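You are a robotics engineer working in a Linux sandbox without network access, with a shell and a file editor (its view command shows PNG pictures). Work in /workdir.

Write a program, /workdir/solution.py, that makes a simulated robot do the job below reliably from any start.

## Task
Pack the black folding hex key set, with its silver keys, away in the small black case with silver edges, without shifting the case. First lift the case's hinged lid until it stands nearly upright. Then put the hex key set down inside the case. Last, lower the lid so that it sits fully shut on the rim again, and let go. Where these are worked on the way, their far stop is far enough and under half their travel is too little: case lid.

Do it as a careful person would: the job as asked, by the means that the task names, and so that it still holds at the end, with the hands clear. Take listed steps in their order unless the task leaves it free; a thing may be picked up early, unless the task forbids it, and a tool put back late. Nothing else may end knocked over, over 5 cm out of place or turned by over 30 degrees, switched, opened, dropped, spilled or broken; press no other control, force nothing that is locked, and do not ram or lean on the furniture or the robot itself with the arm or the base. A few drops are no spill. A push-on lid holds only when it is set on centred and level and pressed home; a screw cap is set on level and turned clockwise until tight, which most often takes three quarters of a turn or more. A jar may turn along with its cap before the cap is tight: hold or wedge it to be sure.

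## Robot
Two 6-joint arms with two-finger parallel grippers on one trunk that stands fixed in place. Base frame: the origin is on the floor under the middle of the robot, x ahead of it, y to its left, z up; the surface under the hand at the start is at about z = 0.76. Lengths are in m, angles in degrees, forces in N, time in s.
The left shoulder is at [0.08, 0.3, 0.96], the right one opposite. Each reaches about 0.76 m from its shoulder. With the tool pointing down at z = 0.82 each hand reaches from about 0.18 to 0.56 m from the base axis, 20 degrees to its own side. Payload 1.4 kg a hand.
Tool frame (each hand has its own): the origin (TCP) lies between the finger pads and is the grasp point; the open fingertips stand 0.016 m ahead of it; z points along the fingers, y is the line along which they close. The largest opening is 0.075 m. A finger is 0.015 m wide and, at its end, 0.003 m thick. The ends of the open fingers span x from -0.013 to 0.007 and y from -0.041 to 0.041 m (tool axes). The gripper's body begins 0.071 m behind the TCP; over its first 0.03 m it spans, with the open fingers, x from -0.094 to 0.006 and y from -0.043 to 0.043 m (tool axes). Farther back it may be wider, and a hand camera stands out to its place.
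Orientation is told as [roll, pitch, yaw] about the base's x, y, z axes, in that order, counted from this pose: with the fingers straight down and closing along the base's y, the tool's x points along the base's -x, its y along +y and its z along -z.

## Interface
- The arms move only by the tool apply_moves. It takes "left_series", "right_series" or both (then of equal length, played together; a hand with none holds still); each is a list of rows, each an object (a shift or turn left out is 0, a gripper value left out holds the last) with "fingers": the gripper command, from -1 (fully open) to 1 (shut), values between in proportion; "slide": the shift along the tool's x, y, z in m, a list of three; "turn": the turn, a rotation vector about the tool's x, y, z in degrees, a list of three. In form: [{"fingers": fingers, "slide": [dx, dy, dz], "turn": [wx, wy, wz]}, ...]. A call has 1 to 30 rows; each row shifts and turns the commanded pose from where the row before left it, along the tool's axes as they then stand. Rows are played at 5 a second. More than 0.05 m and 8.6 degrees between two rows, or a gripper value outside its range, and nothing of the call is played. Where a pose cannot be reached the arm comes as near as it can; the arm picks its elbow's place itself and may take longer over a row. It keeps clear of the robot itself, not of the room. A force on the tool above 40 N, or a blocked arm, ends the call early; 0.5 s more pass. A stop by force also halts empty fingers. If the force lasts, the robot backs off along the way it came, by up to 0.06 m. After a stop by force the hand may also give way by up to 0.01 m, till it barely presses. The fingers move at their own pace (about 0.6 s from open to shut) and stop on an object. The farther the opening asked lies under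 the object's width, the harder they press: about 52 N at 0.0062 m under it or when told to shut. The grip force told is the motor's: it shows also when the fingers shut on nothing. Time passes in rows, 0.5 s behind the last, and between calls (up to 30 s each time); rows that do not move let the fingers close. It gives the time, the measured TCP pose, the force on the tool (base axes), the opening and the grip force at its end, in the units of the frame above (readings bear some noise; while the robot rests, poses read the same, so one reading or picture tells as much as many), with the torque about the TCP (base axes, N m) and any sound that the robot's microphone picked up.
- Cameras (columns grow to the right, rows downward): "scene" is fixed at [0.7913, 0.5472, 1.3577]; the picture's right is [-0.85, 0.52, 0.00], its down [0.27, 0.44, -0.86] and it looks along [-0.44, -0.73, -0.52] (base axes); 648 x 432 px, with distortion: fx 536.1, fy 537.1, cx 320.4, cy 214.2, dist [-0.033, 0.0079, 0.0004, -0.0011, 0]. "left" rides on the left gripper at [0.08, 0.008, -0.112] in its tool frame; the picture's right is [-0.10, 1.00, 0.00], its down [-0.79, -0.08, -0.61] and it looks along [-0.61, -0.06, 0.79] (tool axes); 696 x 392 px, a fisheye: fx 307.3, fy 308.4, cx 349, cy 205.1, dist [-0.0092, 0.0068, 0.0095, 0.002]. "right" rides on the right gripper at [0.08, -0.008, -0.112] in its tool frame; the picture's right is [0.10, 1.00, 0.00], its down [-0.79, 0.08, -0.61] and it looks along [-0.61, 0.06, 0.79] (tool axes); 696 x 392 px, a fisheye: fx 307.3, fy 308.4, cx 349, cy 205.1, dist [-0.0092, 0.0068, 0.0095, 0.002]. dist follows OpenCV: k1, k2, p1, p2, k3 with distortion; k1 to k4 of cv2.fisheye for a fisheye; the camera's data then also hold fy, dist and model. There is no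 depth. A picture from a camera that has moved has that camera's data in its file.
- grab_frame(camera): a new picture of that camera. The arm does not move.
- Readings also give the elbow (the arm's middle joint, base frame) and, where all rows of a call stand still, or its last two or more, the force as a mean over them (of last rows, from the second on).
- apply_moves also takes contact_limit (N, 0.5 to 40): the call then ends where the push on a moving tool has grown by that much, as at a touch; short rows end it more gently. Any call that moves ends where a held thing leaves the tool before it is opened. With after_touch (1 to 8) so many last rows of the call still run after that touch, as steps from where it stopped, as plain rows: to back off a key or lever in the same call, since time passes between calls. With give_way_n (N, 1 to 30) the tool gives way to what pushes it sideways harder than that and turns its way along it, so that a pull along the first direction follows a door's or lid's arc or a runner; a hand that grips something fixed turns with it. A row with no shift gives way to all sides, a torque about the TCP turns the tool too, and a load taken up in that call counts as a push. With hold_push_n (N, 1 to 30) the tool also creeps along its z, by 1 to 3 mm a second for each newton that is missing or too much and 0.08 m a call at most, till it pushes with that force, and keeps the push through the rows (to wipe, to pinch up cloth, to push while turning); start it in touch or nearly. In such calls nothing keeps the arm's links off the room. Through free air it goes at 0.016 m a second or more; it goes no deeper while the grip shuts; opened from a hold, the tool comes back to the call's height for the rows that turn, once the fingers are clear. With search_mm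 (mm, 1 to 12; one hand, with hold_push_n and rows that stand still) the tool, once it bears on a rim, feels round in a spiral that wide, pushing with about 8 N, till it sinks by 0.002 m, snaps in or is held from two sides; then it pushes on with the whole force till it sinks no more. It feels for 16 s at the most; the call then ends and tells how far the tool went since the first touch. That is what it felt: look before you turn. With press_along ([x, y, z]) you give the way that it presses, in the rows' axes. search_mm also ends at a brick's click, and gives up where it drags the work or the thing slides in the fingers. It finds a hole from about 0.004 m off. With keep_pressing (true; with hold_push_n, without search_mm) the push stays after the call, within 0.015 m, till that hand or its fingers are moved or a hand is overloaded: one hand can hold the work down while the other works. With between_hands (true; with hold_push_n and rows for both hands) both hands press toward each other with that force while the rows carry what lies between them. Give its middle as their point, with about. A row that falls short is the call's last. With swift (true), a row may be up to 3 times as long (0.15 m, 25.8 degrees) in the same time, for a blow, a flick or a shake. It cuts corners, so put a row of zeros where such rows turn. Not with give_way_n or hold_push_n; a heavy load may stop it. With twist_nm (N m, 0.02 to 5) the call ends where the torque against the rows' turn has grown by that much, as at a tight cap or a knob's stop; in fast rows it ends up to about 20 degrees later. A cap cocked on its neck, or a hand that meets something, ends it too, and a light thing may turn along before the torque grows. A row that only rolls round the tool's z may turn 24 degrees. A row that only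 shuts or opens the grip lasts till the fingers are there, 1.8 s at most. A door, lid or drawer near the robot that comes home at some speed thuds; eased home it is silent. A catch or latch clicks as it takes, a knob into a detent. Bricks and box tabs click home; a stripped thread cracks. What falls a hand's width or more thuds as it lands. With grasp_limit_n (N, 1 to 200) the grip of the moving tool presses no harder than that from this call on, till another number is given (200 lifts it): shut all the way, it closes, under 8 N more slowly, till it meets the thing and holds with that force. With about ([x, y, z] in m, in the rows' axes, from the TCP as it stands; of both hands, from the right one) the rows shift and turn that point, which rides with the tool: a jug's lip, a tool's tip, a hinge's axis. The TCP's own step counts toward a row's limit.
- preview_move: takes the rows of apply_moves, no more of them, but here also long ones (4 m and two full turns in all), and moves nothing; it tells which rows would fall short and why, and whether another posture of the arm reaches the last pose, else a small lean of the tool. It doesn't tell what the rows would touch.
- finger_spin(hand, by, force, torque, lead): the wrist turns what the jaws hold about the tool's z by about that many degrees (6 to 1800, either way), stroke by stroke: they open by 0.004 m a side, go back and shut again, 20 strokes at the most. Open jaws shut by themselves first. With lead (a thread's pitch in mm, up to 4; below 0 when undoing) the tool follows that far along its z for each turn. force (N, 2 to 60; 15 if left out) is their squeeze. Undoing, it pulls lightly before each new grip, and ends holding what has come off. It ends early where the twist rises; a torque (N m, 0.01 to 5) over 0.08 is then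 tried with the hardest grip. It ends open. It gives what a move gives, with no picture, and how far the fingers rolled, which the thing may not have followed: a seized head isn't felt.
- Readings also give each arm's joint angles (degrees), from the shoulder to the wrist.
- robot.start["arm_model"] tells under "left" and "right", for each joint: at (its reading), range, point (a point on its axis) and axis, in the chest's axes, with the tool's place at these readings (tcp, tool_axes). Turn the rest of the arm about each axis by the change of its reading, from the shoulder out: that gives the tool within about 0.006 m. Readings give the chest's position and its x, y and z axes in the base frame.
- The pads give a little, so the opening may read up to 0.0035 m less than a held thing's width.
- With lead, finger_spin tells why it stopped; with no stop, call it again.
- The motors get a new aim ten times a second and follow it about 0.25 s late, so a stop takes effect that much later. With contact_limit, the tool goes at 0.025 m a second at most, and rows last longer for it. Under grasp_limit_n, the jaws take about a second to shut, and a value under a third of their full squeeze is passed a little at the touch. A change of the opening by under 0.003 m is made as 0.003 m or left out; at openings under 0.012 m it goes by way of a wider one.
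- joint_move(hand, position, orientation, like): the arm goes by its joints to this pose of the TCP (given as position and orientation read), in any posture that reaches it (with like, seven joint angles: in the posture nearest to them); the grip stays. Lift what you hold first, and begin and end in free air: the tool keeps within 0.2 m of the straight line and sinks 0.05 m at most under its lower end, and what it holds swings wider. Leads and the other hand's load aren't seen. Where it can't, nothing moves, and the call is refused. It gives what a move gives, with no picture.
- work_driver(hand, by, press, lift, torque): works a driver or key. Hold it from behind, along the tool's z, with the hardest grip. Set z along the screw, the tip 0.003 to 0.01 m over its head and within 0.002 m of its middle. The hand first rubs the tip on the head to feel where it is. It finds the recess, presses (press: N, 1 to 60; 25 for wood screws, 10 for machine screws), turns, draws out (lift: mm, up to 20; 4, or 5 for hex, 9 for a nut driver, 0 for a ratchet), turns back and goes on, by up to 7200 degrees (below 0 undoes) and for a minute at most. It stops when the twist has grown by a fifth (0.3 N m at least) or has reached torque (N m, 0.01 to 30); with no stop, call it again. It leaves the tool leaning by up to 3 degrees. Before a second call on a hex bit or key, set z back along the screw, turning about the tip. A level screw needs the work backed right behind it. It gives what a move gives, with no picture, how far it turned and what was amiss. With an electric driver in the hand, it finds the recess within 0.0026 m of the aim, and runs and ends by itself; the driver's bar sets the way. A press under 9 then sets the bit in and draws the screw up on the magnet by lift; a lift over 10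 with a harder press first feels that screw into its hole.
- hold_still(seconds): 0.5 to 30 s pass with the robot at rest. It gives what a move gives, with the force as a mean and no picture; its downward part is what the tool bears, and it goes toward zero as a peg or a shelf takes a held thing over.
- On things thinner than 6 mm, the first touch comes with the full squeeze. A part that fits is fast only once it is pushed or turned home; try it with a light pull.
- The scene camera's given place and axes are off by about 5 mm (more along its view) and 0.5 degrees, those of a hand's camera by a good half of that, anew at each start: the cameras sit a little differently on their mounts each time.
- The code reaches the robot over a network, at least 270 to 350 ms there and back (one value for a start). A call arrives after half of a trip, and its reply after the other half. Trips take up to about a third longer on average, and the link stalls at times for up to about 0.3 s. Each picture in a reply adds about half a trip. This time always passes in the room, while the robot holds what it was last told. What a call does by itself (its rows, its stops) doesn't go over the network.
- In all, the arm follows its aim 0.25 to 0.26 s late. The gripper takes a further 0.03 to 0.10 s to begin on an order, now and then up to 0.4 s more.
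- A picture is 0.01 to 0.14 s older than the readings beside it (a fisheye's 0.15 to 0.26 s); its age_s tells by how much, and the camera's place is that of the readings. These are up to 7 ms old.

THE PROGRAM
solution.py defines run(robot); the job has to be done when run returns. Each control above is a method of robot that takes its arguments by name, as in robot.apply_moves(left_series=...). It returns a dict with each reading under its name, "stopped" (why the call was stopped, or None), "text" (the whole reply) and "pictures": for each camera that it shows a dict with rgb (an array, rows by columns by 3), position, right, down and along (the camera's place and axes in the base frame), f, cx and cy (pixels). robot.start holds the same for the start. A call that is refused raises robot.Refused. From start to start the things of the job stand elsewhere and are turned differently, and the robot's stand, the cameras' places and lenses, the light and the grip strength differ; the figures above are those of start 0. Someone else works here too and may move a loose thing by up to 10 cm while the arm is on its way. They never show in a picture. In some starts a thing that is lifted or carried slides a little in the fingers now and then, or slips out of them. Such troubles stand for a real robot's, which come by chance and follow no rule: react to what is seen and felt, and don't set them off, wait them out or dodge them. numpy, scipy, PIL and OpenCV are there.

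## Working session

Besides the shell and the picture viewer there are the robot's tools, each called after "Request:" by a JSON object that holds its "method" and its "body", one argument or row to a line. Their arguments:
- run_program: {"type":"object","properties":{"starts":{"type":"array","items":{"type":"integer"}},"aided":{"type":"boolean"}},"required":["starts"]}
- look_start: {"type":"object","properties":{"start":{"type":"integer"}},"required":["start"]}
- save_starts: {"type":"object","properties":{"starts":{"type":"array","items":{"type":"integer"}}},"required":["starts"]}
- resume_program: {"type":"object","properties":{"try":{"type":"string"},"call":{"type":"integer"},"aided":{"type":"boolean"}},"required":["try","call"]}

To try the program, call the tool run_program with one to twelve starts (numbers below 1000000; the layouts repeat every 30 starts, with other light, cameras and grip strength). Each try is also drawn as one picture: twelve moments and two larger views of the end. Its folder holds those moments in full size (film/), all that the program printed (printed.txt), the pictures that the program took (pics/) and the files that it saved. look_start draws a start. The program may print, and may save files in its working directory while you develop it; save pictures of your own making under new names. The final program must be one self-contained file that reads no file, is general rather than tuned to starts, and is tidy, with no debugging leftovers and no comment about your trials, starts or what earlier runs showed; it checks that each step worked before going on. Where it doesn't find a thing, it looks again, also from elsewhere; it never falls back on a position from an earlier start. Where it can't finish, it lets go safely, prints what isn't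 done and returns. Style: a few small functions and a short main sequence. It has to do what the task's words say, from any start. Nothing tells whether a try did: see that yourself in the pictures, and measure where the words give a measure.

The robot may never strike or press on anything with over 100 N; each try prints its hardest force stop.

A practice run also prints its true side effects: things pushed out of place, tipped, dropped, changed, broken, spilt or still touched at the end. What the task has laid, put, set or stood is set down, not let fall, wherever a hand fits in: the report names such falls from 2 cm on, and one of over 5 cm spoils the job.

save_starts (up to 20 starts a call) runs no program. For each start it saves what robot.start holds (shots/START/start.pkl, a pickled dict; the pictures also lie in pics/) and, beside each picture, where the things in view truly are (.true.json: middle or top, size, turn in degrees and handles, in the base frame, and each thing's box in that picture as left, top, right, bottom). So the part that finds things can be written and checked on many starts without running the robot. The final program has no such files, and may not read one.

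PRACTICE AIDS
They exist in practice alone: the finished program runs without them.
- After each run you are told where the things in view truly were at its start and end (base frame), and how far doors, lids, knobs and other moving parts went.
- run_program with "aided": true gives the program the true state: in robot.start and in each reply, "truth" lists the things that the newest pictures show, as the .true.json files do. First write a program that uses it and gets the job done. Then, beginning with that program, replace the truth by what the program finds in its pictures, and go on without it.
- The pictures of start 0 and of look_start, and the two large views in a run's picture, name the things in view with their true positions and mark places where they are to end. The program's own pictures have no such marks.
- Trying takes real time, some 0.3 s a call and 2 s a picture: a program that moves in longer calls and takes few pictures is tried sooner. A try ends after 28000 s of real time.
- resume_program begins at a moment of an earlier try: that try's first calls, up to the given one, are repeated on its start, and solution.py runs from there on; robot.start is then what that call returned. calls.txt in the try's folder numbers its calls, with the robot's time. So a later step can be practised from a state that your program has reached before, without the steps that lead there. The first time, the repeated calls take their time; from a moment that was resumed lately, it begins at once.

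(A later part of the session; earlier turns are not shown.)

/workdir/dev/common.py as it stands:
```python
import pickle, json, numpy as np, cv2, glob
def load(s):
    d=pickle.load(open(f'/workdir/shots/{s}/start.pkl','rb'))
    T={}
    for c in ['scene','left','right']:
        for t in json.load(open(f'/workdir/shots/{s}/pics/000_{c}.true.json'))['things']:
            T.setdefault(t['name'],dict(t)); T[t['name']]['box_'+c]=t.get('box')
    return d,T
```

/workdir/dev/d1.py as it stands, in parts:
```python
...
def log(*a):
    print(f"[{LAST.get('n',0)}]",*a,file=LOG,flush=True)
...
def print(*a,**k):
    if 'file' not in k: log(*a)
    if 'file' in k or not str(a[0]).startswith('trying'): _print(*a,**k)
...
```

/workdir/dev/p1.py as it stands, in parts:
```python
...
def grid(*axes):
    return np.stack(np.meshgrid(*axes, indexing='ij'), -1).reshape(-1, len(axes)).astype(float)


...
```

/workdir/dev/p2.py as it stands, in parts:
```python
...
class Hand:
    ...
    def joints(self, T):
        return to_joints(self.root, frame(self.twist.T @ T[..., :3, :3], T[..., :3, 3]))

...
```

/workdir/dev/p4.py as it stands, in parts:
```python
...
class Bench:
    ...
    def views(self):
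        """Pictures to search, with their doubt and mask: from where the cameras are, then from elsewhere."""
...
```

```bash
cd /workdir; cat dev/p4.py; cat dev/d1.py; cat dev/x2.py; cat dev/sl.py; cat dev/t9.py
```

```text
# ---------------------------------------------------------------- the job

LID_ANGLES = [0, 12, 25, 40, 55, 70, 84]
ROLLS = [0, 90, -90, 180]
PINCH_FORCE = 6


class Bench:
    """The two hands and the two things, with the ways to get about and to look for them."""

    def __init__(self, robot):
        self.robot, self.hands = robot, [Hand(robot, name) for name in ('left', 'right')]
        self.case = Thing('case', lambda T, a: [(BODY, T), (LID, T @ hinged(a))], 0.135, 0.055, 5)
        self.keys = Thing('hex key set', lambda T, a: [(KEYS, T @ rolled(a))], 0.05, 0.01, 0)

    def travel(self, hand, goal):
        """Takes a hand to joint angles, once the other one is out of the way."""
        for mover, q in [(other, PARKED) for other in self.hands if other is not hand] + [(hand, goal)]:
            if norm(mover.aim - q) > 0.1:
                for corner in plan_path(mover, q, self.case):
                    mover.jump(corner)

    def hiding(self, thing):
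        """What stands in the way of a look at a thing."""
        if thing is self.case:
            return []
        return [([slab(HIDDEN, (0, RIM), 0.004)], self.case.pose), ([slab(HIDDEN, (RIM, LID_TOP), 0.004)], self.case.pose @ hinged(self.case.angle))]

    def views(self):
        """Pictures to search, with their doubt and mask: from where the cameras are, then from elsewhere."""
        def scene():
            return Picture(self.robot.grab_frame(camera='scene')['pictures']['scene']), 0.5, []

        yield scene()
        for hand in self.hands:
            if norm(hand.read - PARKED) > 8:
                yield hand.picture(), hand.doubt, hand.mask()
                self.travel(hand, PARKED)
                yield scene()
        for shoulder, elbow, pitch in ((-5, 95, 45), (20, 65, 50)):
            for heading in (45, 20):
                for hand in self.hands:
                    self.travel(hand, np.array([-hand.side * heading, shoulder, elbow, pitch, 0, 0]))
                    yield hand.picture(), hand.doubt, hand.mask()

    def find(self, thing):
        for pic, doubt, mask in self.views():
            for angle in thing.angles:
                score, x = thing.search(pic, angle, doubt, mask + self.hiding(thing))
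                if score > (0.55 if thing is self.case else 0.68):
                    thing.place, thing.yaw, thing.angle = x[:3], x[3], x[7]
                    return
        raise Setback(f'the {thing.name} was not found')

    def survey(self, hand, thing, near=None):
        """Measures a thing with a hand's camera; if it has gone from its place, finds it anew and has the step start again."""
        self.travel(hand, plan_view(hand, thing, self.case, hand.read if near is None else near))
        if not hand.look(thing, 0.012, thing.angles, self.hiding(thing)):
            self.find(thing)
            raise Setback(f'the {thing.name} was not where it had been')

    def confirm(self, hand, thing):
        """Measures a thing once more from close by."""
        if hand.look(thing, 0.003, [thing.angle], self.hiding(thing)) is False:
            raise Setback(f'the {thing.name} was not where it had been')

    def recover(self):
        """After a setback: notes a lost load, frees the fingers and lifts the hands out of the way."""
        for hand in self.hands:
            if hand.load is not None and hand.gap < 0.012:
                hand.load, self.keys.angles = None, ROLLS
            if hand.load is None and 0.012 < hand.gap < PINCH_GAP:
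                hand.grip(PINCH_GAP)
            for pose in hand.way_out:
                hand.move(pose, 0.01)
            hand.way_out = []


def swing(work):
    """Carries the lid along its arc in steps, each one aimed a little beyond where the hand has got to."""
    case, hand = work.case, work.hand
    for _ in range(int(abs(work.goal - case.angle) / 6) + 5):
        angle = case.angle + np.clip(work.goal - case.angle, -6, 6)
        hand.way_out = [work.pose(angle, 0.035)]
        hand.move(work.pose(angle), 0.003)
        case.angle = over(work.progress())
        if abs(work.goal - case.angle) < 1.5:
            return


def turn_lid(bench, goal, tolerance):
    """Turns the lid toward the goal in one stroke; tells whether it is then seen to be there."""
    case = bench.case
    work = plan_lid(bench.hands, case, goal)
    hand = work.hand
    hand.grip(WIDE)
    bench.survey(hand, case, hand.joints(work.pose(case.angle)))
    work = plan_lid([hand], case, goal)
    hand.grip(work.gap)
    bench.travel(hand, hand.joints(work.pose(case.angle, 0.04)))
    hand.way_out = [hand.pose()]
    for away in (0.025, 0.013):
        hand.move(work.pose(case.angle, away))
        bench.confirm(hand, case)
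        work.adjust()
    hand.move(work.pose(case.angle, 0.007), 0.004, tries=2)
    hand.move(work.pose(case.angle, -0.001), 0.003)
    case.angles = LID_ANGLES
    if work.kind == 'pinch':
        hand.grip(0, force=PINCH_FORCE)
        if not 0.016 < hand.gap < 0.024:
            raise Setback('the fingers missed the tab')
    swing(work)
    bench.recover()
    bench.survey(hand, case)
    return abs(case.angle - over(goal)) < tolerance


def pick_keys(bench):
    case, keys = bench.case, bench.keys
    if keys.place is None:
        bench.find(keys)
    (_, x), hand = min(((plan_pick(hand, keys, case), hand) for hand in bench.hands), key=lambda plan: plan[0][0])
    hand.grip(WIDE)
    bench.survey(hand, keys, hand.joints(pick_pose(keys, x)))
    _, x = plan_pick(hand, keys, case)
    if pick_cost(hand, keys, case, x[None])[0] > NO_PLAN:
        raise Setback('the hex key set is out of reach')
    hand.grip(PICK_GAP)
    bench.travel(hand, hand.joints(shift(0.05 * Z) @ pick_pose(keys, x)))
    hand.way_out = [hand.pose()]
    for height in (0.04, 0.025):
        hand.move(shift(height * Z) @ pick_pose(keys, x), tries=2)
        bench.confirm(hand, keys)
    hand.move(pick_pose(keys, x), 0.004, tries=2)
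    hand.grip(0, force=30)
    if not 0.015 < hand.gap < 0.036:
        raise Setback('the fingers missed the hex key set')
    hand.load, keys.place = held(keys, x), None
    bench.recover()
    return hand


def put_keys(bench):
    case = bench.case
    hand = next((hand for hand in bench.hands if hand.load is not None), None) or pick_keys(bench)

    def plan():
        hand.look_at_load()
        return cheapest(lambda x: placing_cost(hand, case, hand.load, x), *PLACINGS, 10000)[1][None]

    def poses():
        return [T[0] for T in placing(case, hand.load, x)[:2]]

    x = plan()
    bench.survey(hand, case, hand.joints(poses()[1]))
    x = plan()
    bench.travel(hand, hand.joints(shift(0.015 * Z) @ poses()[1]))
    bench.confirm(hand, case)
    hand.move(poses()[1], tries=2)
    hand.way_out = [shift(0.015 * Z) @ poses()[1]]
    hand.move(poses()[0], 0.004)
    hand.grip(RELEASE_GAP)
    hand.load = None
    bench.recover()
    return True


def attempt(bench, step, *arguments):
    for _ in range(7):
        try:
            bench.recover()
            if step(bench, *arguments):
                return
        except Setback as setback:
            print('trying again:', setback)
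    raise Unfinished


def run(robot):
    bench = Bench(robot)
    for hand in bench.hands:
        hand.jump(PARKED)
    bench.find(bench.case)
    attempt(bench, turn_lid, OPEN, 10)
    attempt(bench, put_keys)
    attempt(bench, turn_lid, SHUT, 1.5)
    bench.travel(bench.hands[0], PARKED)

# ======== debugging wrapper
import pickle, time, traceback
np.set_printoptions(suppress=True,linewidth=200,formatter={'float':lambda v:f'{v:.1f}'})
VIEWS=[];LAST={};FIRST={};LOG=open('log.txt','w')
def log(*a):
    print(f"[{LAST.get('n',0)}]",*a,file=LOG,flush=True)
def draw(pic,scene,size=400,gamma=0.6,span=3,text=''):
    e=Outline(pic,scene)
    if len(e.plane)<2:
        im=cv2.resize(pic.data['rgb'][:,:,::-1].copy(),(size,size));cv2.putText(im,text,(4,14),0,0.5,(255,255,0),1);return im
    uv,normal=e.pixels(scene);off,clear=e.offsets(uv,normal,span)
    m=(uv.min(0)+uv.max(0))/2;S=min(size*0.75/np.ptp(uv,axis=0).max(),5)
    M=np.array([[S,0,size/2-m[0]*S],[0,S,size/2-m[1]*S]])
    im=cv2.warpAffine(pic.data['rgb'][:,:,::-1].copy(),M,(size,size),flags=cv2.INTER_CUBIC)
    im=(255*(im/255.)**gamma).astype(np.uint8)
    for a,o,c in zip(uv*S+M[:,2],off,clear): cv2.circle(im,tuple(int(round(v)) for v in a),1,(0,255,0) if c>0.5 and abs(o)<1.2 else (255,0,0),-1)
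    cv2.putText(im,text,(4,14),0,0.5,(255,255,0),1)
    return im
def sheet():
    ims=list(VIEWS)
    while len(ims)%6: ims.append(ims[0]*0)
    cv2.imwrite('views.png',np.vstack([np.hstack(ims[i:i+6]) for i in range(0,len(ims),6)]))
def tr(n): return LAST.get('truth',{}).get(n)
def state():
    c,l,k=tr('instrument case'),tr('case lid'),tr('folding hex key set')
    if not c or not l: return ''
    f=FIRST.setdefault('c',c)
    s=f"lid {l['now']:.0f} case {((np.array(c['centre'])-f['centre'])*1000@rot(Z,f['yaw']))} y{c['yaw']-f['yaw']:.0f}"
    if k: s+=f" hex {((np.array(k['centre'])-c['centre'])*1000@rot(Z,c['yaw']))+[0,0,45]} y{(k['yaw']-c['yaw']+180)%360-180:.0f} t{k['tilt']}"
    return s
class Spy:
    def __init__(self,robot): self.r=robot;self.start=robot.start;self.Refused=robot.Refused
    def __getattr__(self,n):
        def f(**k):
            r=getattr(self.r,n)(**k);LAST['n']=LAST.get('n',0)+1
            if 'truth' in r: LAST.setdefault('truth',{}).update({t['name']:t for t in r['truth']})
            if n!='grab_frame': LAST['reply']=r
            if r.get('stopped'): log('STOP',r['stopped'])
            if 'short' in r.get('text','') or 'sound' in r.get('text','').lower(): log('TEXT',[l for l in r['text'].split('\n') if 'short' in l or 'sound' in l.lower()])
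            return r
        return f
_best_fit=best_fit;FITS=[]
def best_fit(pic,model,*a,**k):
    r=_best_fit(pic,model,*a,**k);FITS.append((r[0],r[1],pic,model,a[0]));return r
def shown(tag):
    if not FITS: log(tag,'out of view',state());return
    q,x,pic,model,prior=max(FITS,key=lambda f:f[0]);others=sorted((round(f[0],2) for f in FITS),reverse=True)[1:2];FITS.clear()
    VIEWS.append(draw(pic,model(x),320,text=f"{LAST['n']} {tag} {q:.2f}"))
    d=(x-prior)*([1e3]*3+[1]*(len(x)-3))
    log(tag,f'q{q:.2f}',others,d,f'a{x[-1]:.1f}' if len(x)==8 else '',state())
def wrap(cls,name,after):
    old=getattr(cls,name)
    def new(self,*a,**k):
        r=old(self,*a,**k);after(self,r,*a,**k);return r
    setattr(cls,name,new)
wrap(Hand,'look',lambda h,r,t,d,*a,**k:shown(f'{h.name[0]} {t.name[:4]} {d*1000:.0f}'))
wrap(Hand,'look_at_load',lambda h,r:shown(f'{h.name[0]} load'))
wrap(Hand,'grip',lambda h,r,g,**k:log(h.name[0],'grip',g,k,'->',h.gap,state()))
wrap(Hand,'move',lambda h,r,T,*a,**k:log('  move',(h.pose()-T)[:3,3]*1000,f'{h.gap*1000:.1f}',np.array(LAST['reply'][h.name+'_force']),state()))
wrap(Bench,'travel',lambda b,r,h,q:log(h.name[0],'travel',q.round(),(h.read-q).round(1)))
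def _searched(t,r,pic,angle,doubt,mask):
    log('search',t.name,angle,f'q{r[0]:.2f}',None if r[1] is None else r[1]*[1e3,1e3,1e3,1,1,1,1,1])
    if r[1] is not None: VIEWS.append(draw(pic,t.model(pic.eye,mask)(r[1]),320,text=f"{LAST['n']} search {r[0]:.2f}"))
wrap(Thing,'search',_searched)
_plan_lid=plan_lid
def plan_lid(*a):
    w=_plan_lid(*a);log('plan',w.kind,w.hand.name,f'{w.cost:.1f}',w.goal,w.numbers);return w
_plan_pick=plan_pick
def plan_pick(h,k,c):
    r=_plan_pick(h,k,c);log('pickplan',h.name,f'{r[0]:.1f}',r[1]*[1e3,1,1,1,1,1,1,1e3,1e3]);return r
_placing=placing
def placing(case,load,x):
    r=_placing(case,load,x)
    if len(x)==1:
        L=inv(case.pose)@r[0][0]@load;s=f"{x[0]*[1,1,1,1e3,1e3]} low {place(L,KEYS_POINTS)[:,2].min()*1e3:.0f} mid {place(L,KEYS_MIDDLE)[0]*1e3}"
        if LAST.get('pl')!=s: log('placing',s);LAST['pl']=s
    return r
JL=[]
def _jl(kind):
    def f(h,r,*a,**k): JL.append((h.name,kind,h.aim.copy(),h.read.copy(),np.array(a[0][-1] if kind=='f' else a[0]),np.r_[LAST['reply'][h.name+'_force'],LAST['reply'][h.name+'_wrist_torque']],h.gap,h.load is not None))
    return f
wrap(Hand,'follow',_jl('f'));wrap(Hand,'jump',_jl('j'))
_print=print
def print(*a,**k):
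    if 'file' not in k: log(*a)
    if 'file' in k or not str(a[0]).startswith('trying'): _print(*a,**k)
_run=run
def run(robot):
    try: _run(Spy(robot))
    except Exception: print(traceback.format_exc()[-600:])
    log('end',state());sheet();pickle.dump(JL,open('joints.pkl','wb'))
CYCLES=4
def run(robot):
    global PINCH_FORCE
    bench = Bench(robot)
    for hand in bench.hands:
        hand.jump(PARKED)
    bench.find(bench.case)
    for n in range(CYCLES):
        PINCH_FORCE=[6,12][n%2];LidWork.SLACK=[0.003,0.003,0.001,0.001][n%4]
        log('CYCLE',n,PINCH_FORCE,LidWork.SLACK,state())
        attempt(bench, turn_lid, OPEN, 7);log('OPENED',state())
        attempt(bench, turn_lid, SHUT, 1.5);log('SHUT',state())
# stroke summary of a log
import sys,re,numpy as np
for f in sys.argv[1:]:
    print('==',f);L=open(f+'/log.txt').read().split('\n');cur=None;rows=[]
    def st(l):
        m=re.search(r'lid (\S+) case \[(.*?)\] y(\S+)',l)
        return m and (float(m[1]),np.array(m[2].split(),float),float(m[3]))
    def flush():
        global cur
        if cur and cur['s']:
            s=cur['s'];a,b=s[0],s[-1]
            print(f" {cur['n']} {cur['p']} {a[0]:.0f}->{b[0]:.0f} d{(b[1]-a[1])[:2].round()} y{b[2]-a[2]:.0f} z{max(x[1][2] for x in s):.0f}",' '.join(cur['e']))
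        cur=None
    for l in L:
        m=re.match(r'\[(\d+)\] plan (\w+) (\w)\w+ (\S+) (\S+) \[(.*)\]',l)
        if m:
            if cur and len(cur['s'])>2: flush()
            v=m[6].split();cur=dict(n=m[1],p=f"{m[2]} {m[3]} p{float(v[1]):.0f} g{float(m[5]):.0f}",s=[],e=[])
        elif re.match(r'\[\d+\] (CYCLE|end|Trace|search hex|pickplan)',l):
            flush()
            if 'CYCLE' in l: print(l[:24])
            elif 'end' in l or 'Trace' in l: print(l[:200])
        elif cur:
            s=st(l)
            if s: cur['s'].append(s)
            if 'trying' in l: cur['e'].append('['+re.sub(r'stopped in row \d+ \(\w+ hand\): |; the comm.*','',l.split('again: ')[1])[:40]+']')
    flush()
import sys,time; sys.path.insert(0,'/workdir/dev')
exec(''.join(open(f'/workdir/dev/p{i}.py').read() for i in(1,2,3)))
from common import load
np.set_printoptions(suppress=True,linewidth=200,formatter={'float':lambda v:f'{v:.3g}' if abs(v)>=1 else f'{v:.2f}'})
def setup(s):
    d,T=load(s)
    class R: start=d
    hands=[Hand(R,n) for n in('left','right')]
    case=Thing('case',None,0.135,0.055,5);keys=Thing('keys',None,0.05,0.01,0)
    for t,n in((case,'instrument case'),(keys,'folding hex key set')): t.place=np.array([*T[n]['centre'][:2],TABLE]);t.yaw=T[n]['yaw']
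    return hands,case,keys
if __name__=='__main__':
  for s in range(int(sys.argv[1]),int(sys.argv[2])):
    hands,case,keys=setup(s);out=f'{s:2d}';t=time.time()
    for a,g in((0,OPEN),(84,SHUT)):
        case.angle=a
        try: w=plan_lid(hands,case,g);out+=f' |{w.kind} {w.hand.name[0]} {w.cost:.1f} {w.goal:.0f} {w.numbers[:4].round(1)}'
        except Setback: out+=' |NONE'
    print(out,f'{time.time()-t:.0f}s')
```

```bash
cd /workdir; cat dev/t13.py; cat dev/t12.py; cat dev/common.py; python3 dev/sl.py runs/016_start25 runs/016_start24
```

```text
from t9 import *
for s in range(int(sys.argv[1]),int(sys.argv[2])):
    hands,case,keys=setup(s);out=f'{s:2d}';t=time.time()
    for a,g in((0,OPEN),(22,OPEN),(46,OPEN),(84,SHUT)):
        case.angle=a
        try: w=plan_lid(hands,case,g);out+=f' |{w.kind} {w.hand.name[0]} {w.cost:.1f} {w.goal:.0f} p{w.numbers[1]:.0f} s{w.numbers[3]:.1f}'
        except Setback: out+=' |NONE'
    print(out,f'{time.time()-t:.0f}s')
from t9 import *
for s in range(int(sys.argv[1]),int(sys.argv[2])):
    hands,case,keys=setup(s);case.angle=86;out=f'{s:2d} {case.place[:2]} {case.yaw:.0f}';t=time.time()
    res=[(*cheapest(lambda x:placing_cost(h,case,inv(grasp(x)),x[:,4:]),[-0.037, -55, -1, -22] + PLACINGS[0], [0.037, 55, 1, 22] + PLACINGS[1], 60000),h) for h in hands]
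    c,x,h=min(res,key=lambda r:r[0])
    load=inv(grasp(x));down,above,pc=placing(case,load,x[None,4:])
    kp=place(inv(case.pose)@down[0]@load,KEYS_POINTS)
    mid=place(inv(case.pose)@down[0]@load,KEYS_MIDDLE)[0]
    print(out,[float(round(r[0],1)) for r in res],h.name[0],'u%.0f tilt%.0f %d|hd%.0f sl%.0f roll%.0f'%(x[0]*1e3,x[1],np.sign(x[2]),*x[4:7]),x[7:]*1e3,'place%.1f low%.0f mid%.0f'%(pc[0],kp[:,2].min()*1e3,mid[2]*1e3),h.joints(down[0]).round(),f'{time.time()-t:.0f}s',flush=True)
import pickle, json, numpy as np, cv2, glob
def load(s):
    d=pickle.load(open(f'/workdir/shots/{s}/start.pkl','rb'))
    T={}
    for c in ['scene','left','right']:
        for t in json.load(open(f'/workdir/shots/{s}/pics/000_{c}.true.json'))['things']:
            T.setdefault(t['name'],dict(t)); T[t['name']]['box_'+c]=t.get('box')
    return d,T
== runs/016_start25
[3] CYCLE 0 6 0.003 lid 
 8 pinch r p-58 g48 -0->46 d[-2.  1.] y0 z0 
 37 pinch l p-62 g86 46->72 d[ 4. 21.] y0 z4 
 63 pinch r p-63 g86 72->83 d[0. 1.] y0 z0 
 83 pinch l p-64 g86 83->83 d[-1.  1.] y1 z0 
 102 push r p52 g-3 83->-0 d[-2.  3.] y-1 z0 
[133] CYCLE 1 12 0.003 l
 136 pinch r p-52 g48 -0->44 d[-3. -2.] y0 z0 
 163 pinch r p-60 g86 44->78 d[-5.  7.] y0 z2 
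 193 pinch r p-63 g86 78->86 d[0. 1.] y0 z0 
 211 push r p49 g-3 86->-0 d[-2.  1.] y-1 z1 
[242] CYCLE 2 6 0.001 li
 245 pinch r p-49 g48 -0->46 d[-2.  3.] y0 z0 
 273 pinch l p-61 g86 46->81 d[3. 6.] y1 z4 
 298 push r p52 g-3 81->-0 d[-1.  2.] y0 z1 
[327] CYCLE 3 12 0.001 l
 330 pinch r p-47 g48 -0->45 d[-3.  2.] y0 z0 
 357 pinch r p-60 g86 45->80 d[-5.  8.] y0 z1 
 383 pinch r p-34 g48 80->80 d[0. 0.] y0 z0 [the case was not where it had been]
 391 lift r p24 g86 84->88 d[-1.  2.] y-2 z3 
 412 push r p44 g-3 88->-0 d[0. 0.] y0 z0 
[445] end lid -0 case [-20.0 57.7 0.0] y-4 hex [-55.6 84.5 10.0] y128 t0
== runs/016_start24
[3] CYCLE 0 6 0.003 lid 
 5 hook l p12 g48 -0->30 d[-1.  1.] y-1 z0 
 34 lift l p-0 g86 30->87 d[0. 0.] y0 z0 
 60 push r p29 g-3 87->-0 d[0. 0.] y0 z0 
[94] CYCLE 1 12 0.003 li
 98 hook l p12 g48 -0->48 d[-0.  1.] y-1 z0 
 153 lift l p-4 g86 48->48 d[0. 0.] y0 z0 [it found no way there; nothing moved]
[155] Traceback (most recent call last):
[155] end lid 48 case [-1.2 1.9 0.0] y-2 hex [-59.3 -124.2 10.0] y4 t0
```

```bash
cd /workdir/dev; export OMP_NUM_THREADS=1 OPENBLAS_NUM_THREADS=1; (python3 t13.py 0 15 > /tmp/a.txt &  python3 t13.py 15 30 > /tmp/b.txt; wait); cat /tmp/a.txt /tmp/b.txt; python3 - <<'E'
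import sys; sys.path.insert(0,'.')
from common import *
for s in range(30):
    d,T=load(s);c=T['instrument case'];k=T.get('folding hex key set')
    print(s,np.round(c['centre'][:2],2),round(c['yaw']),np.round(k['centre'][:2],2),round(k['yaw']),end=' | ')
    if s%3==2: print()
E
```

```text
 0 |pinch l 1.5 48 p60 s-0.0 |lift l 0.3 86 p7 s-0.0 |lift l 0.0 86 p2 s-0.0 |push r 0.2 -3 p26 s0.1 10s
 1 |pinch r 1.5 48 p-23 s0.0 |lift l 0.5 86 p6 s0.0 |lift l 0.1 86 p-3 s0.0 |push r 0.0 -3 p62 s0.1 10s
 2 |pinch r 2.3 48 p-61 s0.1 |lift r 1.1 86 p0 s0.1 |lift r 0.4 86 p-5 s-0.1 |push l 0.0 -3 p28 s0.1 10s
 3 |pinch r 1.6 48 p60 s0.0 |lift l 0.4 86 p7 s-0.1 |lift l 0.0 86 p-2 s-0.0 |pinch r 1.6 46 p48 s-0.0 10s
 4 |pinch l 1.5 48 p60 s0.0 |lift l 0.3 86 p7 s-0.1 |lift l 0.0 86 p8 s0.0 |push r 0.4 -3 p13 s0.6 10s
 5 |pinch r 1.5 48 p-21 s0.0 |lift r 0.9 86 p13 s0.1 |lift r 0.3 86 p15 s-0.0 |push l 0.0 -3 p58 s0.0 10s
 6 |pinch l 1.5 48 p60 s-0.0 |lift l 0.3 86 p7 s-0.1 |lift l 0.0 86 p9 s0.0 |push r 0.1 -3 p37 s-0.0 10s
 7 |pinch r 1.5 48 p60 s-0.1 |lift r 0.3 86 p7 s0.0 |lift r 0.0 86 p0 s-0.0 |push l 1.0 -3 p21 s-0.0 10s
 8 |pinch l 5.0 48 p-84 s-0.1 |pinch l 2.8 59 p-81 s-0.1 |pinch l 1.6 86 p-80 s0.0 |push l 0.0 -3 p29 s0.0 11s
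 9 |pinch r 1.6 48 p-38 s0.0 |pinch r 1.5 59 p-38 s0.0 |pinch l 1.6 86 p-78 s0.0 |push r 0.0 -3 p40 s-0.0 11s
10 |pinch r 1.6 48 p-39 s-0.0 |pinch r 1.5 59 p-39 s0.0 |pinch l 1.5 86 p-69 s0.0 |push r 0.0 -3 p40 s-0.0 11s
11 |pinch l 2.2 48 p67 s-0.3 |lift l 0.4 86 p7 s0.1 |lift l 0.0 86 p2 s-0.0 |push r 0.4 -3 p13 s0.5 11s
12 |pinch l 1.5 48 p60 s0.1 |lift l 0.5 86 p6 s0.2 |lift l 0.0 86 p10 s0.0 |push r 0.1 -3 p47 s0.1 11s
13 |pinch r 1.6 48 p60 s0.0 |lift r 0.4 86 p7 s-0.1 |lift r 0.0 86 p3 s-0.0 |push l 0.1 -3 p33 s0.1 11s
14 |pinch r 1.5 48 p60 s-0.2 |lift r 0.3 86 p7 s-0.1 |lift r 0.0 86 p6 s0.0 |pinch l 1.8 46 p60 s0.0 10s
15 |hook l 3.4 48 p13 s0.0 |lift l 0.6 86 p6 s-0.0 |lift l 0.1 86 p-6 s0.0 |push l 0.1 -3 p27 s0.2 10s
16 |pinch r 1.6 48 p47 s0.0 |lift l 0.8 86 p15 s0.5 |lift l 0.1 86 p10 s0.0 |push l 0.2 -3 p31 s0.1 10s
17 |pinch l 1.5 48 p60 s-0.0 |lift l 0.3 86 p7 s-0.1 |lift l 0.0 86 p5 s-0.0 |pinch l 2.2 46 p76 s-0.1 10s
18 |pinch l 1.6 48 p-39 s-0.0 |lift r 1.5 86 p-3 s0.1 |lift r 0.8 86 p4 s0.0 |push l 0.0 -3 p56 s0.0 11s
19 |pinch l 1.8 48 p-57 s-0.0 |lift r 0.7 86 p5 s0.2 |lift r 0.2 86 p-5 s0.1 |push l 0.0 -3 p33 s0.1 11s
20 |pinch l 1.8 48 p-55 s-0.0 |pinch l 1.5 59 p-54 s0.0 |pinch l 1.5 86 p-66 s0.0 |push l 0.0 -3 p35 s0.0 11s
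21 |pinch l 1.5 48 p60 s0.0 |lift l 0.3 86 p7 s-0.1 |lift l 0.0 86 p8 s-0.0 |push r 0.1 -3 p47 s0.1 10s
22 |pinch l 1.5 48 p60 s0.0 |lift l 0.3 86 p7 s0.1 |lift l 0.0 86 p11 s0.0 |push r 0.1 -3 p54 s0.1 10s
23 |pinch l 2.8 48 p-69 s0.0 |pinch l 1.7 59 p-70 s-0.0 |pinch l 1.5 86 p-66 s0.0 |push l 0.0 -3 p18 s0.2 11s
24 |hook l 3.4 48 p12 s0.1 |lift l 0.5 86 p6 s-0.0 |lift l 0.1 86 p-5 s-0.0 |push r 0.0 -3 p32 s0.0 11s
25 |pinch r 2.0 48 p-60 s0.0 |pinch r 1.6 59 p-61 s-0.0 |pinch r 1.5 86 p-63 s0.0 |push l 0.0 -3 p39 s-0.0 11s
26 |pinch r 1.6 48 p-37 s-0.0 |lift l 0.5 86 p7 s-0.1 |lift l 0.1 86 p-3 s-0.1 |push r 0.0 -3 p38 s0.0 11s
27 |pinch r 1.7 48 p-50 s-0.0 |lift l 0.8 86 p4 s-0.1 |lift l 0.2 86 p-5 s0.1 |push r 0.0 -3 p40 s0.0 11s
28 |pinch l 2.0 48 p-60 s0.0 |lift r 1.0 86 p0 s0.2 |lift r 0.3 86 p-5 s-0.1 |push l 0.0 -3 p35 s0.0 11s
29 |pinch r 1.5 48 p-22 s0.0 |lift r 1.9 86 p17 s0.4 |lift r 0.6 86 p16 s-0.0 |push l 0.0 -3 p49 s-0.0 10s
0 [ 0.58 -0.16] -135 [ 0.49 -0.08] 175 | 1 [ 0.38 -0.17] 135 [ 0.46 -0.08] -125 | 2 [ 0.64 -0.07] 47 [ 0.44 -0.04] -1 | 
3 [ 0.56 -0.1 ] -90 [ 0.35 -0.11] 48 | 4 [ 0.61 -0.06] -127 [0.61 0.18] 64 | 5 [ 0.37 -0.17] 32 [ 0.27 -0.05] -145 | 
6 [ 0.5  -0.21] -139 [ 0.54 -0.05] -21 | 7 [0.67 0.06] -54 [0.46 0.1 ] -162 | 8 [0.73 0.06] 93 [ 0.55 -0.02] 95 | 
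9 [ 0.61 -0.16] 67 [0.66 0.04] -45 | 10 [ 0.61 -0.12] 71 [ 0.47 -0.07] -57 | 11 [0.71 0.05] -146 [0.53 0.11] -9 | 
12 [ 0.39 -0.25] -135 [ 0.38 -0.12] -163 | 13 [ 0.59 -0.03] -30 [0.61 0.12] -18 | 14 [0.65 0.08] -71 [0.66 0.28] 20 | 
15 [0.68 0.18] 177 [0.56 0.03] 23 | 16 [ 0.44 -0.03] -71 [ 0.31 -0.09] -167 | 17 [0.71 0.03] -102 [0.6  0.12] -87 | 
18 [0.53 0.02] 72 [ 0.39 -0.06] -123 | 19 [ 0.6  -0.07] 28 [ 0.4  -0.01] 1 | 20 [0.68 0.12] 62 [0.5  0.08] 6 | 
21 [ 0.47 -0.17] -142 [0.51 0.02] 157 | 22 [ 0.43 -0.16] -149 [ 0.51 -0.04] 46 | 23 [0.73 0.08] 60 [0.65 0.16] 42 | 
24 [0.64 0.03] 175 [0.71 0.15] 177 | 25 [0.65 0.02] 89 [ 0.5  -0.04] -147 | 26 [ 0.51 -0.1 ] 162 [ 0.36 -0.17] -138 | 
27 [ 0.6  -0.08] 136 [ 0.44 -0.01] 59 | 28 [0.68 0.03] 39 [0.72 0.21] -73 | 29 [ 0.37 -0.18] 53 [0.44 0.01] 6 | 
```

```bash
cd /workdir; sed -n '/^\[37\] plan/,/^\[63\]/p' runs/016_start25/log.txt | cut -c1-190 | head -50; sed -n '/^\[153\]/,$p' runs/016_start24/log.txt | cut -c1-200 | head -12; tail -5 runs/016_start24/calls.txt | cut -c1-400
```

```text
[37] plan pinch left 1.6 86.0 [-0.1 -62.3 0.9 0.0 0.0 0.0]
[38] l grip 0.034 {} -> 0.0344 lid 46 case [-2.0 1.0 0.0] y0 hex [-67.5 144.8 10.0] y124 t0
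[39] l travel [-37.0 47.0 51.0 7.0 32.0 -18.0] [0.0 -0.7 -0.4 0.4 -0.5 0.2]
[40]   move [-0.1 2.3 -6.6] 34.4 [-8.2 5.4 0.0] lid 46 case [-2.0 1.0 0.0] y0 hex [-67.5 144.8 10.0] y124 t0
[41] l case 3 q0.76 [] [-3.7 1.0 8.2 0.6 -0.4 0.3 0.4 1.3] a44.8 lid 46 case [-2.0 1.0 0.0] y0 hex [-67.5 144.8 10.0] y124 t0
[42]   move [0.6 -0.1 0.1] 34.4 [-6.0 4.0 -1.3] lid 46 case [-2.0 1.0 0.0] y0 hex [-67.5 144.8 10.0] y124 t0
[43] l case 3 q0.81 [] [-0.2 -0.5 0.6 -0.0 -0.2 0.0 -0.0 0.2] a45.0 lid 46 case [-2.0 1.0 0.0] y0 hex [-67.5 144.8 10.0] y124 t0
[45]   move [-0.6 -3.2 1.2] 34.4 [-11.6 8.4 -1.1] lid 46 case [-2.0 1.0 0.0] y0 hex [-67.5 144.8 10.0] y124 t0
[46]   move [1.4 0.1 1.1] 34.4 [-6.5 3.0 -0.7] lid 45 case [-2.0 1.0 0.0] y0 hex [-67.5 144.8 10.0] y124 t0
[47] l grip 0 {'force': 6} -> 0.0196 lid 45 case [-2.0 1.0 0.0] y0 hex [-67.5 144.8 10.0] y124 t0
[48]   move [2.7 -1.3 -2.3] 19.6 [7.5 -4.9 -1.1] lid 46 case [-1.1 3.0 1.0] y0 hex [-68.5 142.8 9.0] y124 t0
[49]   move [-2.2 -0.9 -2.6] 19.6 [6.8 -4.4 -0.8] lid 46 case [-0.1 6.0 2.0] y0 hex [-69.5 139.8 8.0] y124 t0
[50]   move [-0.3 -0.7 -4.3] 20.0 [7.4 -5.2 -0.5] lid 47 case [-0.1 8.0 4.0] y0 hex [-69.4 137.8 6.0] y124 t0
[51]   move [-1.1 2.1 -3.4] 20.0 [8.1 -4.7 0.1] lid 56 case [2.8 11.1 1.0] y0 hex [-72.4 134.8 9.0] y124 t0
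[52]   move [0.2 2.6 -3.1] 20.0 [5.8 -3.7 -1.3] lid 63 case [3.8 14.1 0.0] y0 hex [-73.3 131.7 10.0] y124 t0
[53]   move [-0.5 2.1 -1.7] 20.0 [7.7 -4.1 -1.7] lid 67 case [2.7 16.0 0.0] y0 hex [-72.3 129.8 10.0] y124 t0
[54]   move [0.7 1.3 -1.1] 20.0 [6.9 -4.0 -1.0] lid 70 case [1.7 20.0 0.0] y0 hex [-71.2 125.8 10.0] y124 t0
[55]   move [-1.0 0.6 0.4] 20.0 [6.5 -3.5 -1.7] lid 72 case [1.6 22.0 0.0] y0 hex [-71.2 123.8 10.0] y124 t0
[56] l grip 0.034 {} -> 0.0336 lid 72 case [1.6 22.0 0.0] y0 hex [-71.2 123.8 10.0] y124 t0
[57]   move [0.7 -5.0 12.8] 33.6 [5.1 -4.4 -0.1] lid 72 case [1.6 22.0 0.0] y0 hex [-71.2 123.8 10.0] y124 t0
[58] l travel [-34.0 28.0 64.0 29.0 17.0 -22.0] [-0.1 0.7 0.5 -0.9 0.3 -0.0]
[59] l case 12 q0.85 [0.85] [-20.3 -0.5 -5.3 -0.1 0.3 0.0 -0.0 1.6] a71.6 lid 72 case [1.6 22.0 0.0] y0 hex [-71.2 123.8 10.0] y124 t0
[59] l grip 0.034 {} -> 0.0336 lid 72 case [1.6 22.0 0.0] y0 hex [-71.2 123.8 10.0] y124 t0
[59] plan pinch right 1.6 86.0 [0.1 -64.1 0.8 0.0 0.0 0.0]
[60] r grip 0.075 {} -> 0.0748 lid 72 case [1.6 22.0 0.0] y0 hex [-71.2 123.8 10.0] y124 t0
[62] r travel [35.0 25.0 72.0 21.0 -12.0 20.0] [0.1 -0.5 0.7 -1.0 0.1 -0.0]
[63] r case 12 q0.70 [0.7] [-7.5 17.8 3.1 -0.9 0.5 -0.1 -0.0 -11.4] a72.6 lid 72 case [1.6 22.0 0.0] y0 hex [-71.2 123.8 10.0] y124 t0
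[153] l case 12 q0.78 [0.78] [1.1 1.9 0.5 0.1 0.0 0.0 0.0 -7.2] a47.8 lid 48 case [-1.2 1.9 0.0] y-2 hex [-59.3 -124.2 10.0] y4 t0
[153] plan lift left 0.1 86.0 [-24.1 -4.0 -84.6 -0.1 0.3 0.0]
[154] l grip 0 {} -> 0.0 lid 48 case [-1.2 1.9 0.0] y-2 hex [-59.3 -124.2 10.0] y4 t0
[155] trying again: it found no way there; nothing moved
[155] Traceback (most recent call last):
  File "solution.py", line 1018, in run
    try: _run(Spy(robot))
         ~~~~^^^^^^^^^^^^
  File "solution.py", line 926, in run
    attempt(bench, turn_lid, OPEN, 7);log('OPENED',state())
    ~~~~~~~^^^^^^^^^^^^^^^^^^^^^^^^^^
  File "solution.py", line 903, in attempt
151 265.0 s apply_moves
152 266.2 s joint_move
153 266.5 s grab_frame
154 270.5 s apply_moves
155 271.7 s joint_move
```

```bash
cd /workdir/dev; ls ../runs/*/joints.pkl; cat > t14.py <<'E'
from t9 import *
import pickle,glob
import matplotlib; matplotlib.use('Agg'); import matplotlib.pyplot as plt
fig,ax=plt.subplots(4,6,figsize=(20,11))
for k,f in enumerate(sorted(glob.glob('../runs/016*/joints.pkl'))):
    J=pickle.load(open(f,'rb'));prev={}
    rows=[]
    for name,kind,aim,read,tgt,force,gap,ld in J:
        if name in prev: rows.append((name=='left',kind=='j',*(aim-read),*(read-prev[name]),*read))
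        prev[name]=read
    R=np.array(rows,float);lag,dq,q=R[:,2:8],R[:,8:14],R[:,14:20]
    a1=np.radians(q[:,1]);a2=a1+np.radians(q[:,2]);a3=a2+np.radians(q[:,3]+13.76)
    lever=[0*a1+np.sin(a1)*.264+np.sin(a2)*.252+.1*np.sin(a3),np.sin(a1)*.264+np.sin(a2)*.252*.6+.05*np.sin(a3),np.sin(a2)*.252+.1*np.sin(a3),np.sin(a3),np.sin(a3)*np.sin(np.radians(q[:,4])),q[:,5]]
    for j in range(6):
        for m,c in((dq[:,j]>0.15,'r'),(dq[:,j]<-0.15,'b')):
            for jm,mk in((0,'.'),(1,'x')):
                for hl,al in ((0,1),(1,0.35)):
                    s=m&(R[:,1]==jm)&(R[:,0]==hl);ax[k,j].plot(lever[j][s],lag[s,j],mk,color=c,ms=4,alpha=al)
        ax[k,j].set_title(f'{f[8:19]} j{j}');ax[k,j].set_ylim(-2.2,2.2);ax[k,j].grid()
plt.tight_layout();plt.savefig('../viz/fric.png',dpi=80)
E
python3 t14.py
```

```text
../runs/016_start21/joints.pkl
../runs/016_start24/joints.pkl
../runs/016_start25/joints.pkl
../runs/016_start3/joints.pklTraceback (most recent call last):
  File "/workdir/dev/t14.py", line 3, in <module>
    import matplotlib; matplotlib.use('Agg'); import matplotlib.pyplot as plt
    ^^^^^^^^^^^^^^^^^
ModuleNotFoundError: No module named 'matplotlib'
```

```bash
cd /workdir/dev; cat > t14.py <<'E'
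from t9 import *
import pickle,glob
W,H=300,220
im=np.full((4*H,6*W,3),255,np.uint8)
for k,f in enumerate(sorted(glob.glob('../runs/016*/joints.pkl'))):
    J=pickle.load(open(f,'rb'));prev={}
    rows=[]
    for name,kind,aim,read,tgt,force,gap,ld in J:
        if name in prev: rows.append((name=='left',kind=='j',*(aim-read),*(read-prev[name]),*read))
        prev[name]=read
    R=np.array(rows,float);lag,dq,q=R[:,2:8],R[:,8:14],R[:,14:20]
    a1=np.radians(q[:,1]);a2=a1+np.radians(q[:,2]);a3=a2+np.radians(q[:,3]+13.76)
    lever=[0*a1+np.sin(a1)*.264+np.sin(a2)*.252+.1*np.sin(a3),np.sin(a1)*.264+np.sin(a2)*.252*.6+.05*np.sin(a3),np.sin(a2)*.252+.1*np.sin(a3),np.sin(a3),np.sin(a3)*np.sin(np.radians(q[:,4])),q[:,5]]
    for j in range(6):
        L=lever[j];lo,hi=L.min(),L.max()
        for v in(-2,-1,0,1,2): cv2.line(im,(j*W+10,int(k*H+H/2-v*45)),(j*W+W-10,int(k*H+H/2-v*45)),(200,200,200) if v else (0,0,0),1)
        for i in range(len(R)):
            if abs(dq[i,j])<0.15: continue
            c=((0,0,255) if R[i,0] else (0,160,255)) if dq[i,j]>0 else ((255,0,0) if R[i,0] else (200,200,0))
            p=(int(j*W+10+(L[i]-lo)/(hi-lo)*(W-20)),int(k*H+H/2-np.clip(lag[i,j],-2.3,2.3)*45))
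            if R[i,1]: cv2.drawMarker(im,p,c,cv2.MARKER_TILTED_CROSS,6)
            else: cv2.circle(im,p,2,c,-1)
        cv2.putText(im,f'{f[12:19]} j{j} {lo:.2f}..{hi:.2f}',(j*W+10,k*H+14),0,0.45,(0,0,0),1)
cv2.imwrite('../viz/fric.png',im)
E
python3 t14.py
```

```text
(no output)
```

View /workdir/viz/fric.png

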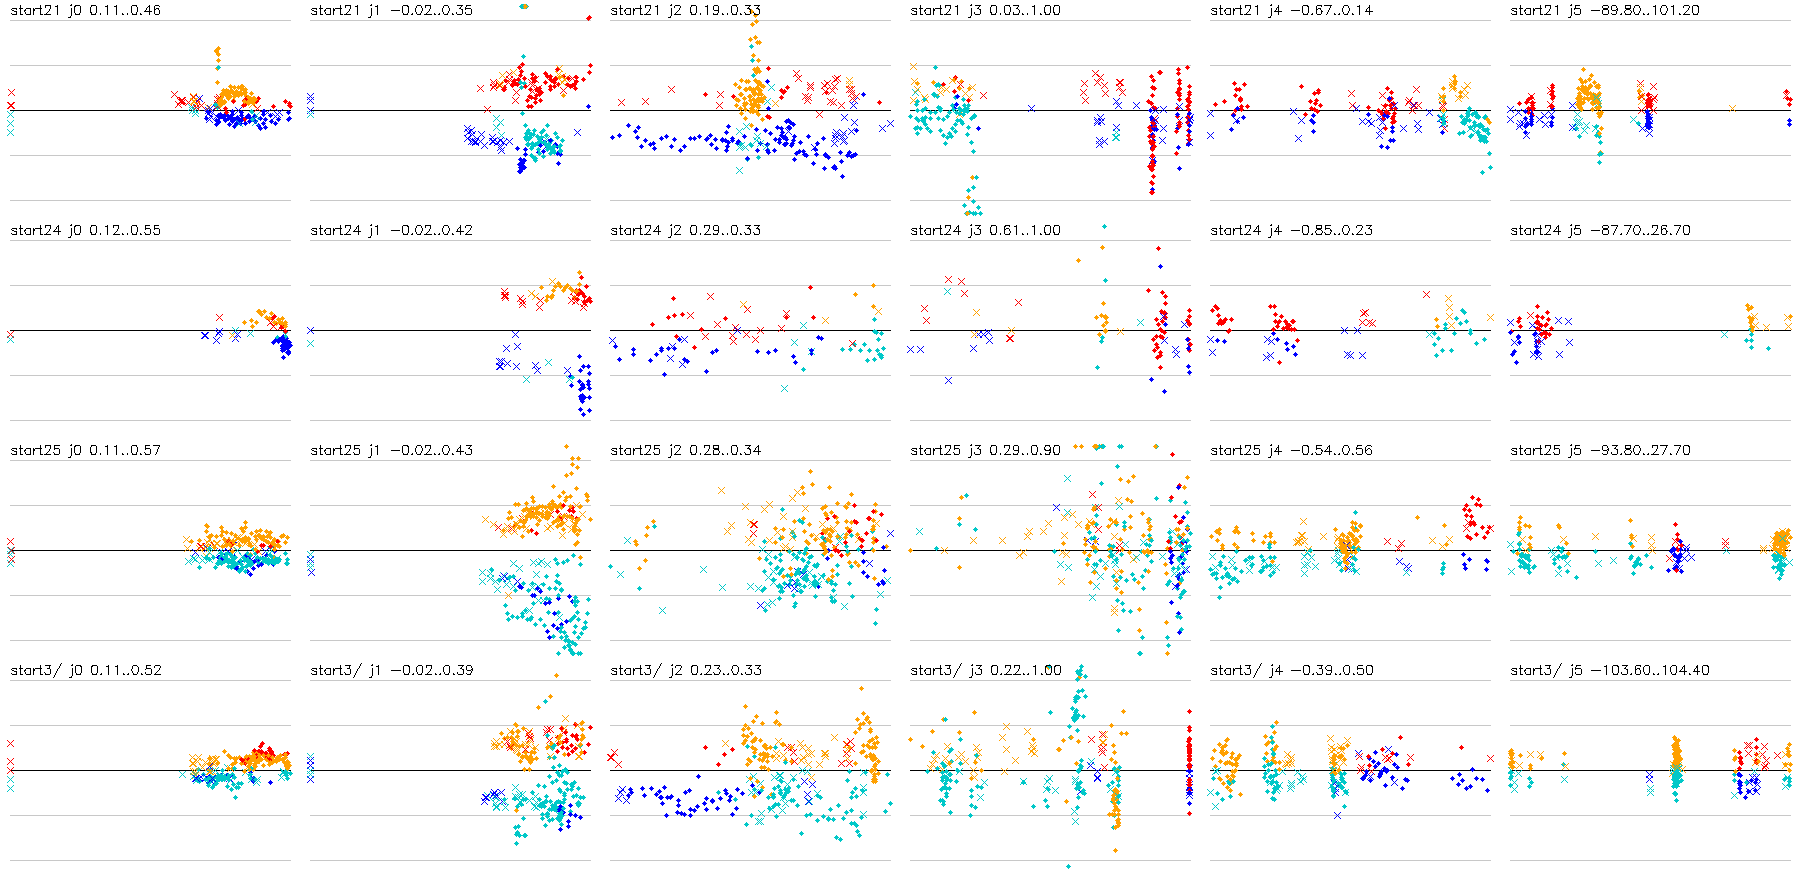

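```bash
cd /workdir; grep -hE "^\[[0-9]+\] [lr] case [0-9]+ q0\.[0-4]" runs/01[56]*/log.txt /dev/null | cut -c1-150 | head -5; for d in runs/01[56]*; do echo $d $(grep -E "^\[[0-9]+\] [lr] case [0-9]+ q" $d/log.txt | wc -l) : $(grep -E "^\[[0-9]+\] [lr] case [0-9]+ q0\.([0-4]|5[0-2])" $d/log.txt | awk '{print $1 $4 $5}'); done; ls runs/016_start21 runs/016_start21/pics | head -20
```

```text
[12] l case 3 q0.09 [] [-2.0 1.8 -8.8 0.1 0.2 0.2 -0.0 0.0] a0.0 lid -0 case [88.3 16.4 0.0] y-1 hex [32.4 -159.4 10.0] y138 t0
[18] l case 12 q0.12 [] [18.2 -36.4 25.3 0.9 -0.5 -0.4 0.0 0.0] a0.0 lid -0 case [88.3 16.4 0.0] y-1 hex [32.4 -159.4 10.0] y138 t0
[129] l case 3 q0.11 [] [-3.2 1.7 -2.5 0.0 0.2 0.5 0.1 2.0] a87.7 lid 88 case [26.7 50.7 0.0] y-21 hex [-10.4 -0.2 20.0] y17 t90
[9] l case 3 q0.22 [] [-4.0 -3.0 -7.2 0.2 0.6 -0.2 -0.2 0.0] a0.0 lid -0 case [10.4 -72.8 0.0] y-1 hex [-159.9 -46.0 10.0] y-60 t0
[13] l case 12 q0.39 [] [-36.8 36.1 -10.5 -0.8 -0.1 -0.9 -0.1 0.0] a0.0 lid -0 case [10.4 -72.8 0.0] y-1 hex [-159.9 -46.0 10.0] y-60 t0
runs/015_start11 17 : [12]3q0.09 [18]12q0.12
runs/015_start21 23 :
runs/015_start8 21 : [101]12q0.51 [129]3q0.11
runs/016_start21 58 : [9]3q0.22 [13]12q0.39 [278]3q0.51 [289]12q0.47 [299]3q0.49
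runs/016_start24 22 : [66]3q0.51 [68]3q0.48
runs/016_start25 68 : [5]12q0.32 [14]3q0.47 [16]3q0.46 [142]3q0.46 [190]12q0.42 [383]12q0.52 [387]3q0.14 [397]3q0.52 [399]3q0.52 [409]12q0.52
runs/016_start3 72 : [155]3q0.49 [254]3q0.52 [412]3q0.42 [420]3q0.48 [422]3q0.29
runs/016_start21:
calls.txt
film
film.png
joints.pkl
log.txt
pics
printed.txt
solution.py
views.png

runs/016_start21/pics:
000_left.json
000_left.png
000_right.json
000_right.png
000_scene.json
000_scene.png
003_scene.json
003_scene.png
```

```bash
cd /workdir; cat > dev/tiles.py <<'E'
# tiles.py out run:call run:call ...
import sys,re,cv2,numpy as np
ims=[]
for a in sys.argv[2:]:
    r,ns=a.split(':');V=cv2.imread(f'/workdir/runs/{r}/views.png');k=0;want=ns.split(',')
    for l in open(f'/workdir/runs/{r}/log.txt'):
        m=re.match(r'\[(\d+)\] ([lr] \w+.*? q\d|search .* \[)',l)
        if m:
            if m[1] in want: ims.append(V[k//6*320:k//6*320+320,k%6*320:k%6*320+320])
            k+=1
n=min(5,len(ims))
while len(ims)%n: ims.append(ims[0]*0)
cv2.imwrite(f'/workdir/viz/{sys.argv[1]}.png',np.vstack([np.hstack(ims[i:i+n]) for i in range(0,len(ims),n)]))
E
python3 dev/tiles.py low 016_start21:278,289,299 016_start24:68 016_start25:5,14,142,190,383,387,397 016_start3:155,412,420,422
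```

```text
(no output)
```

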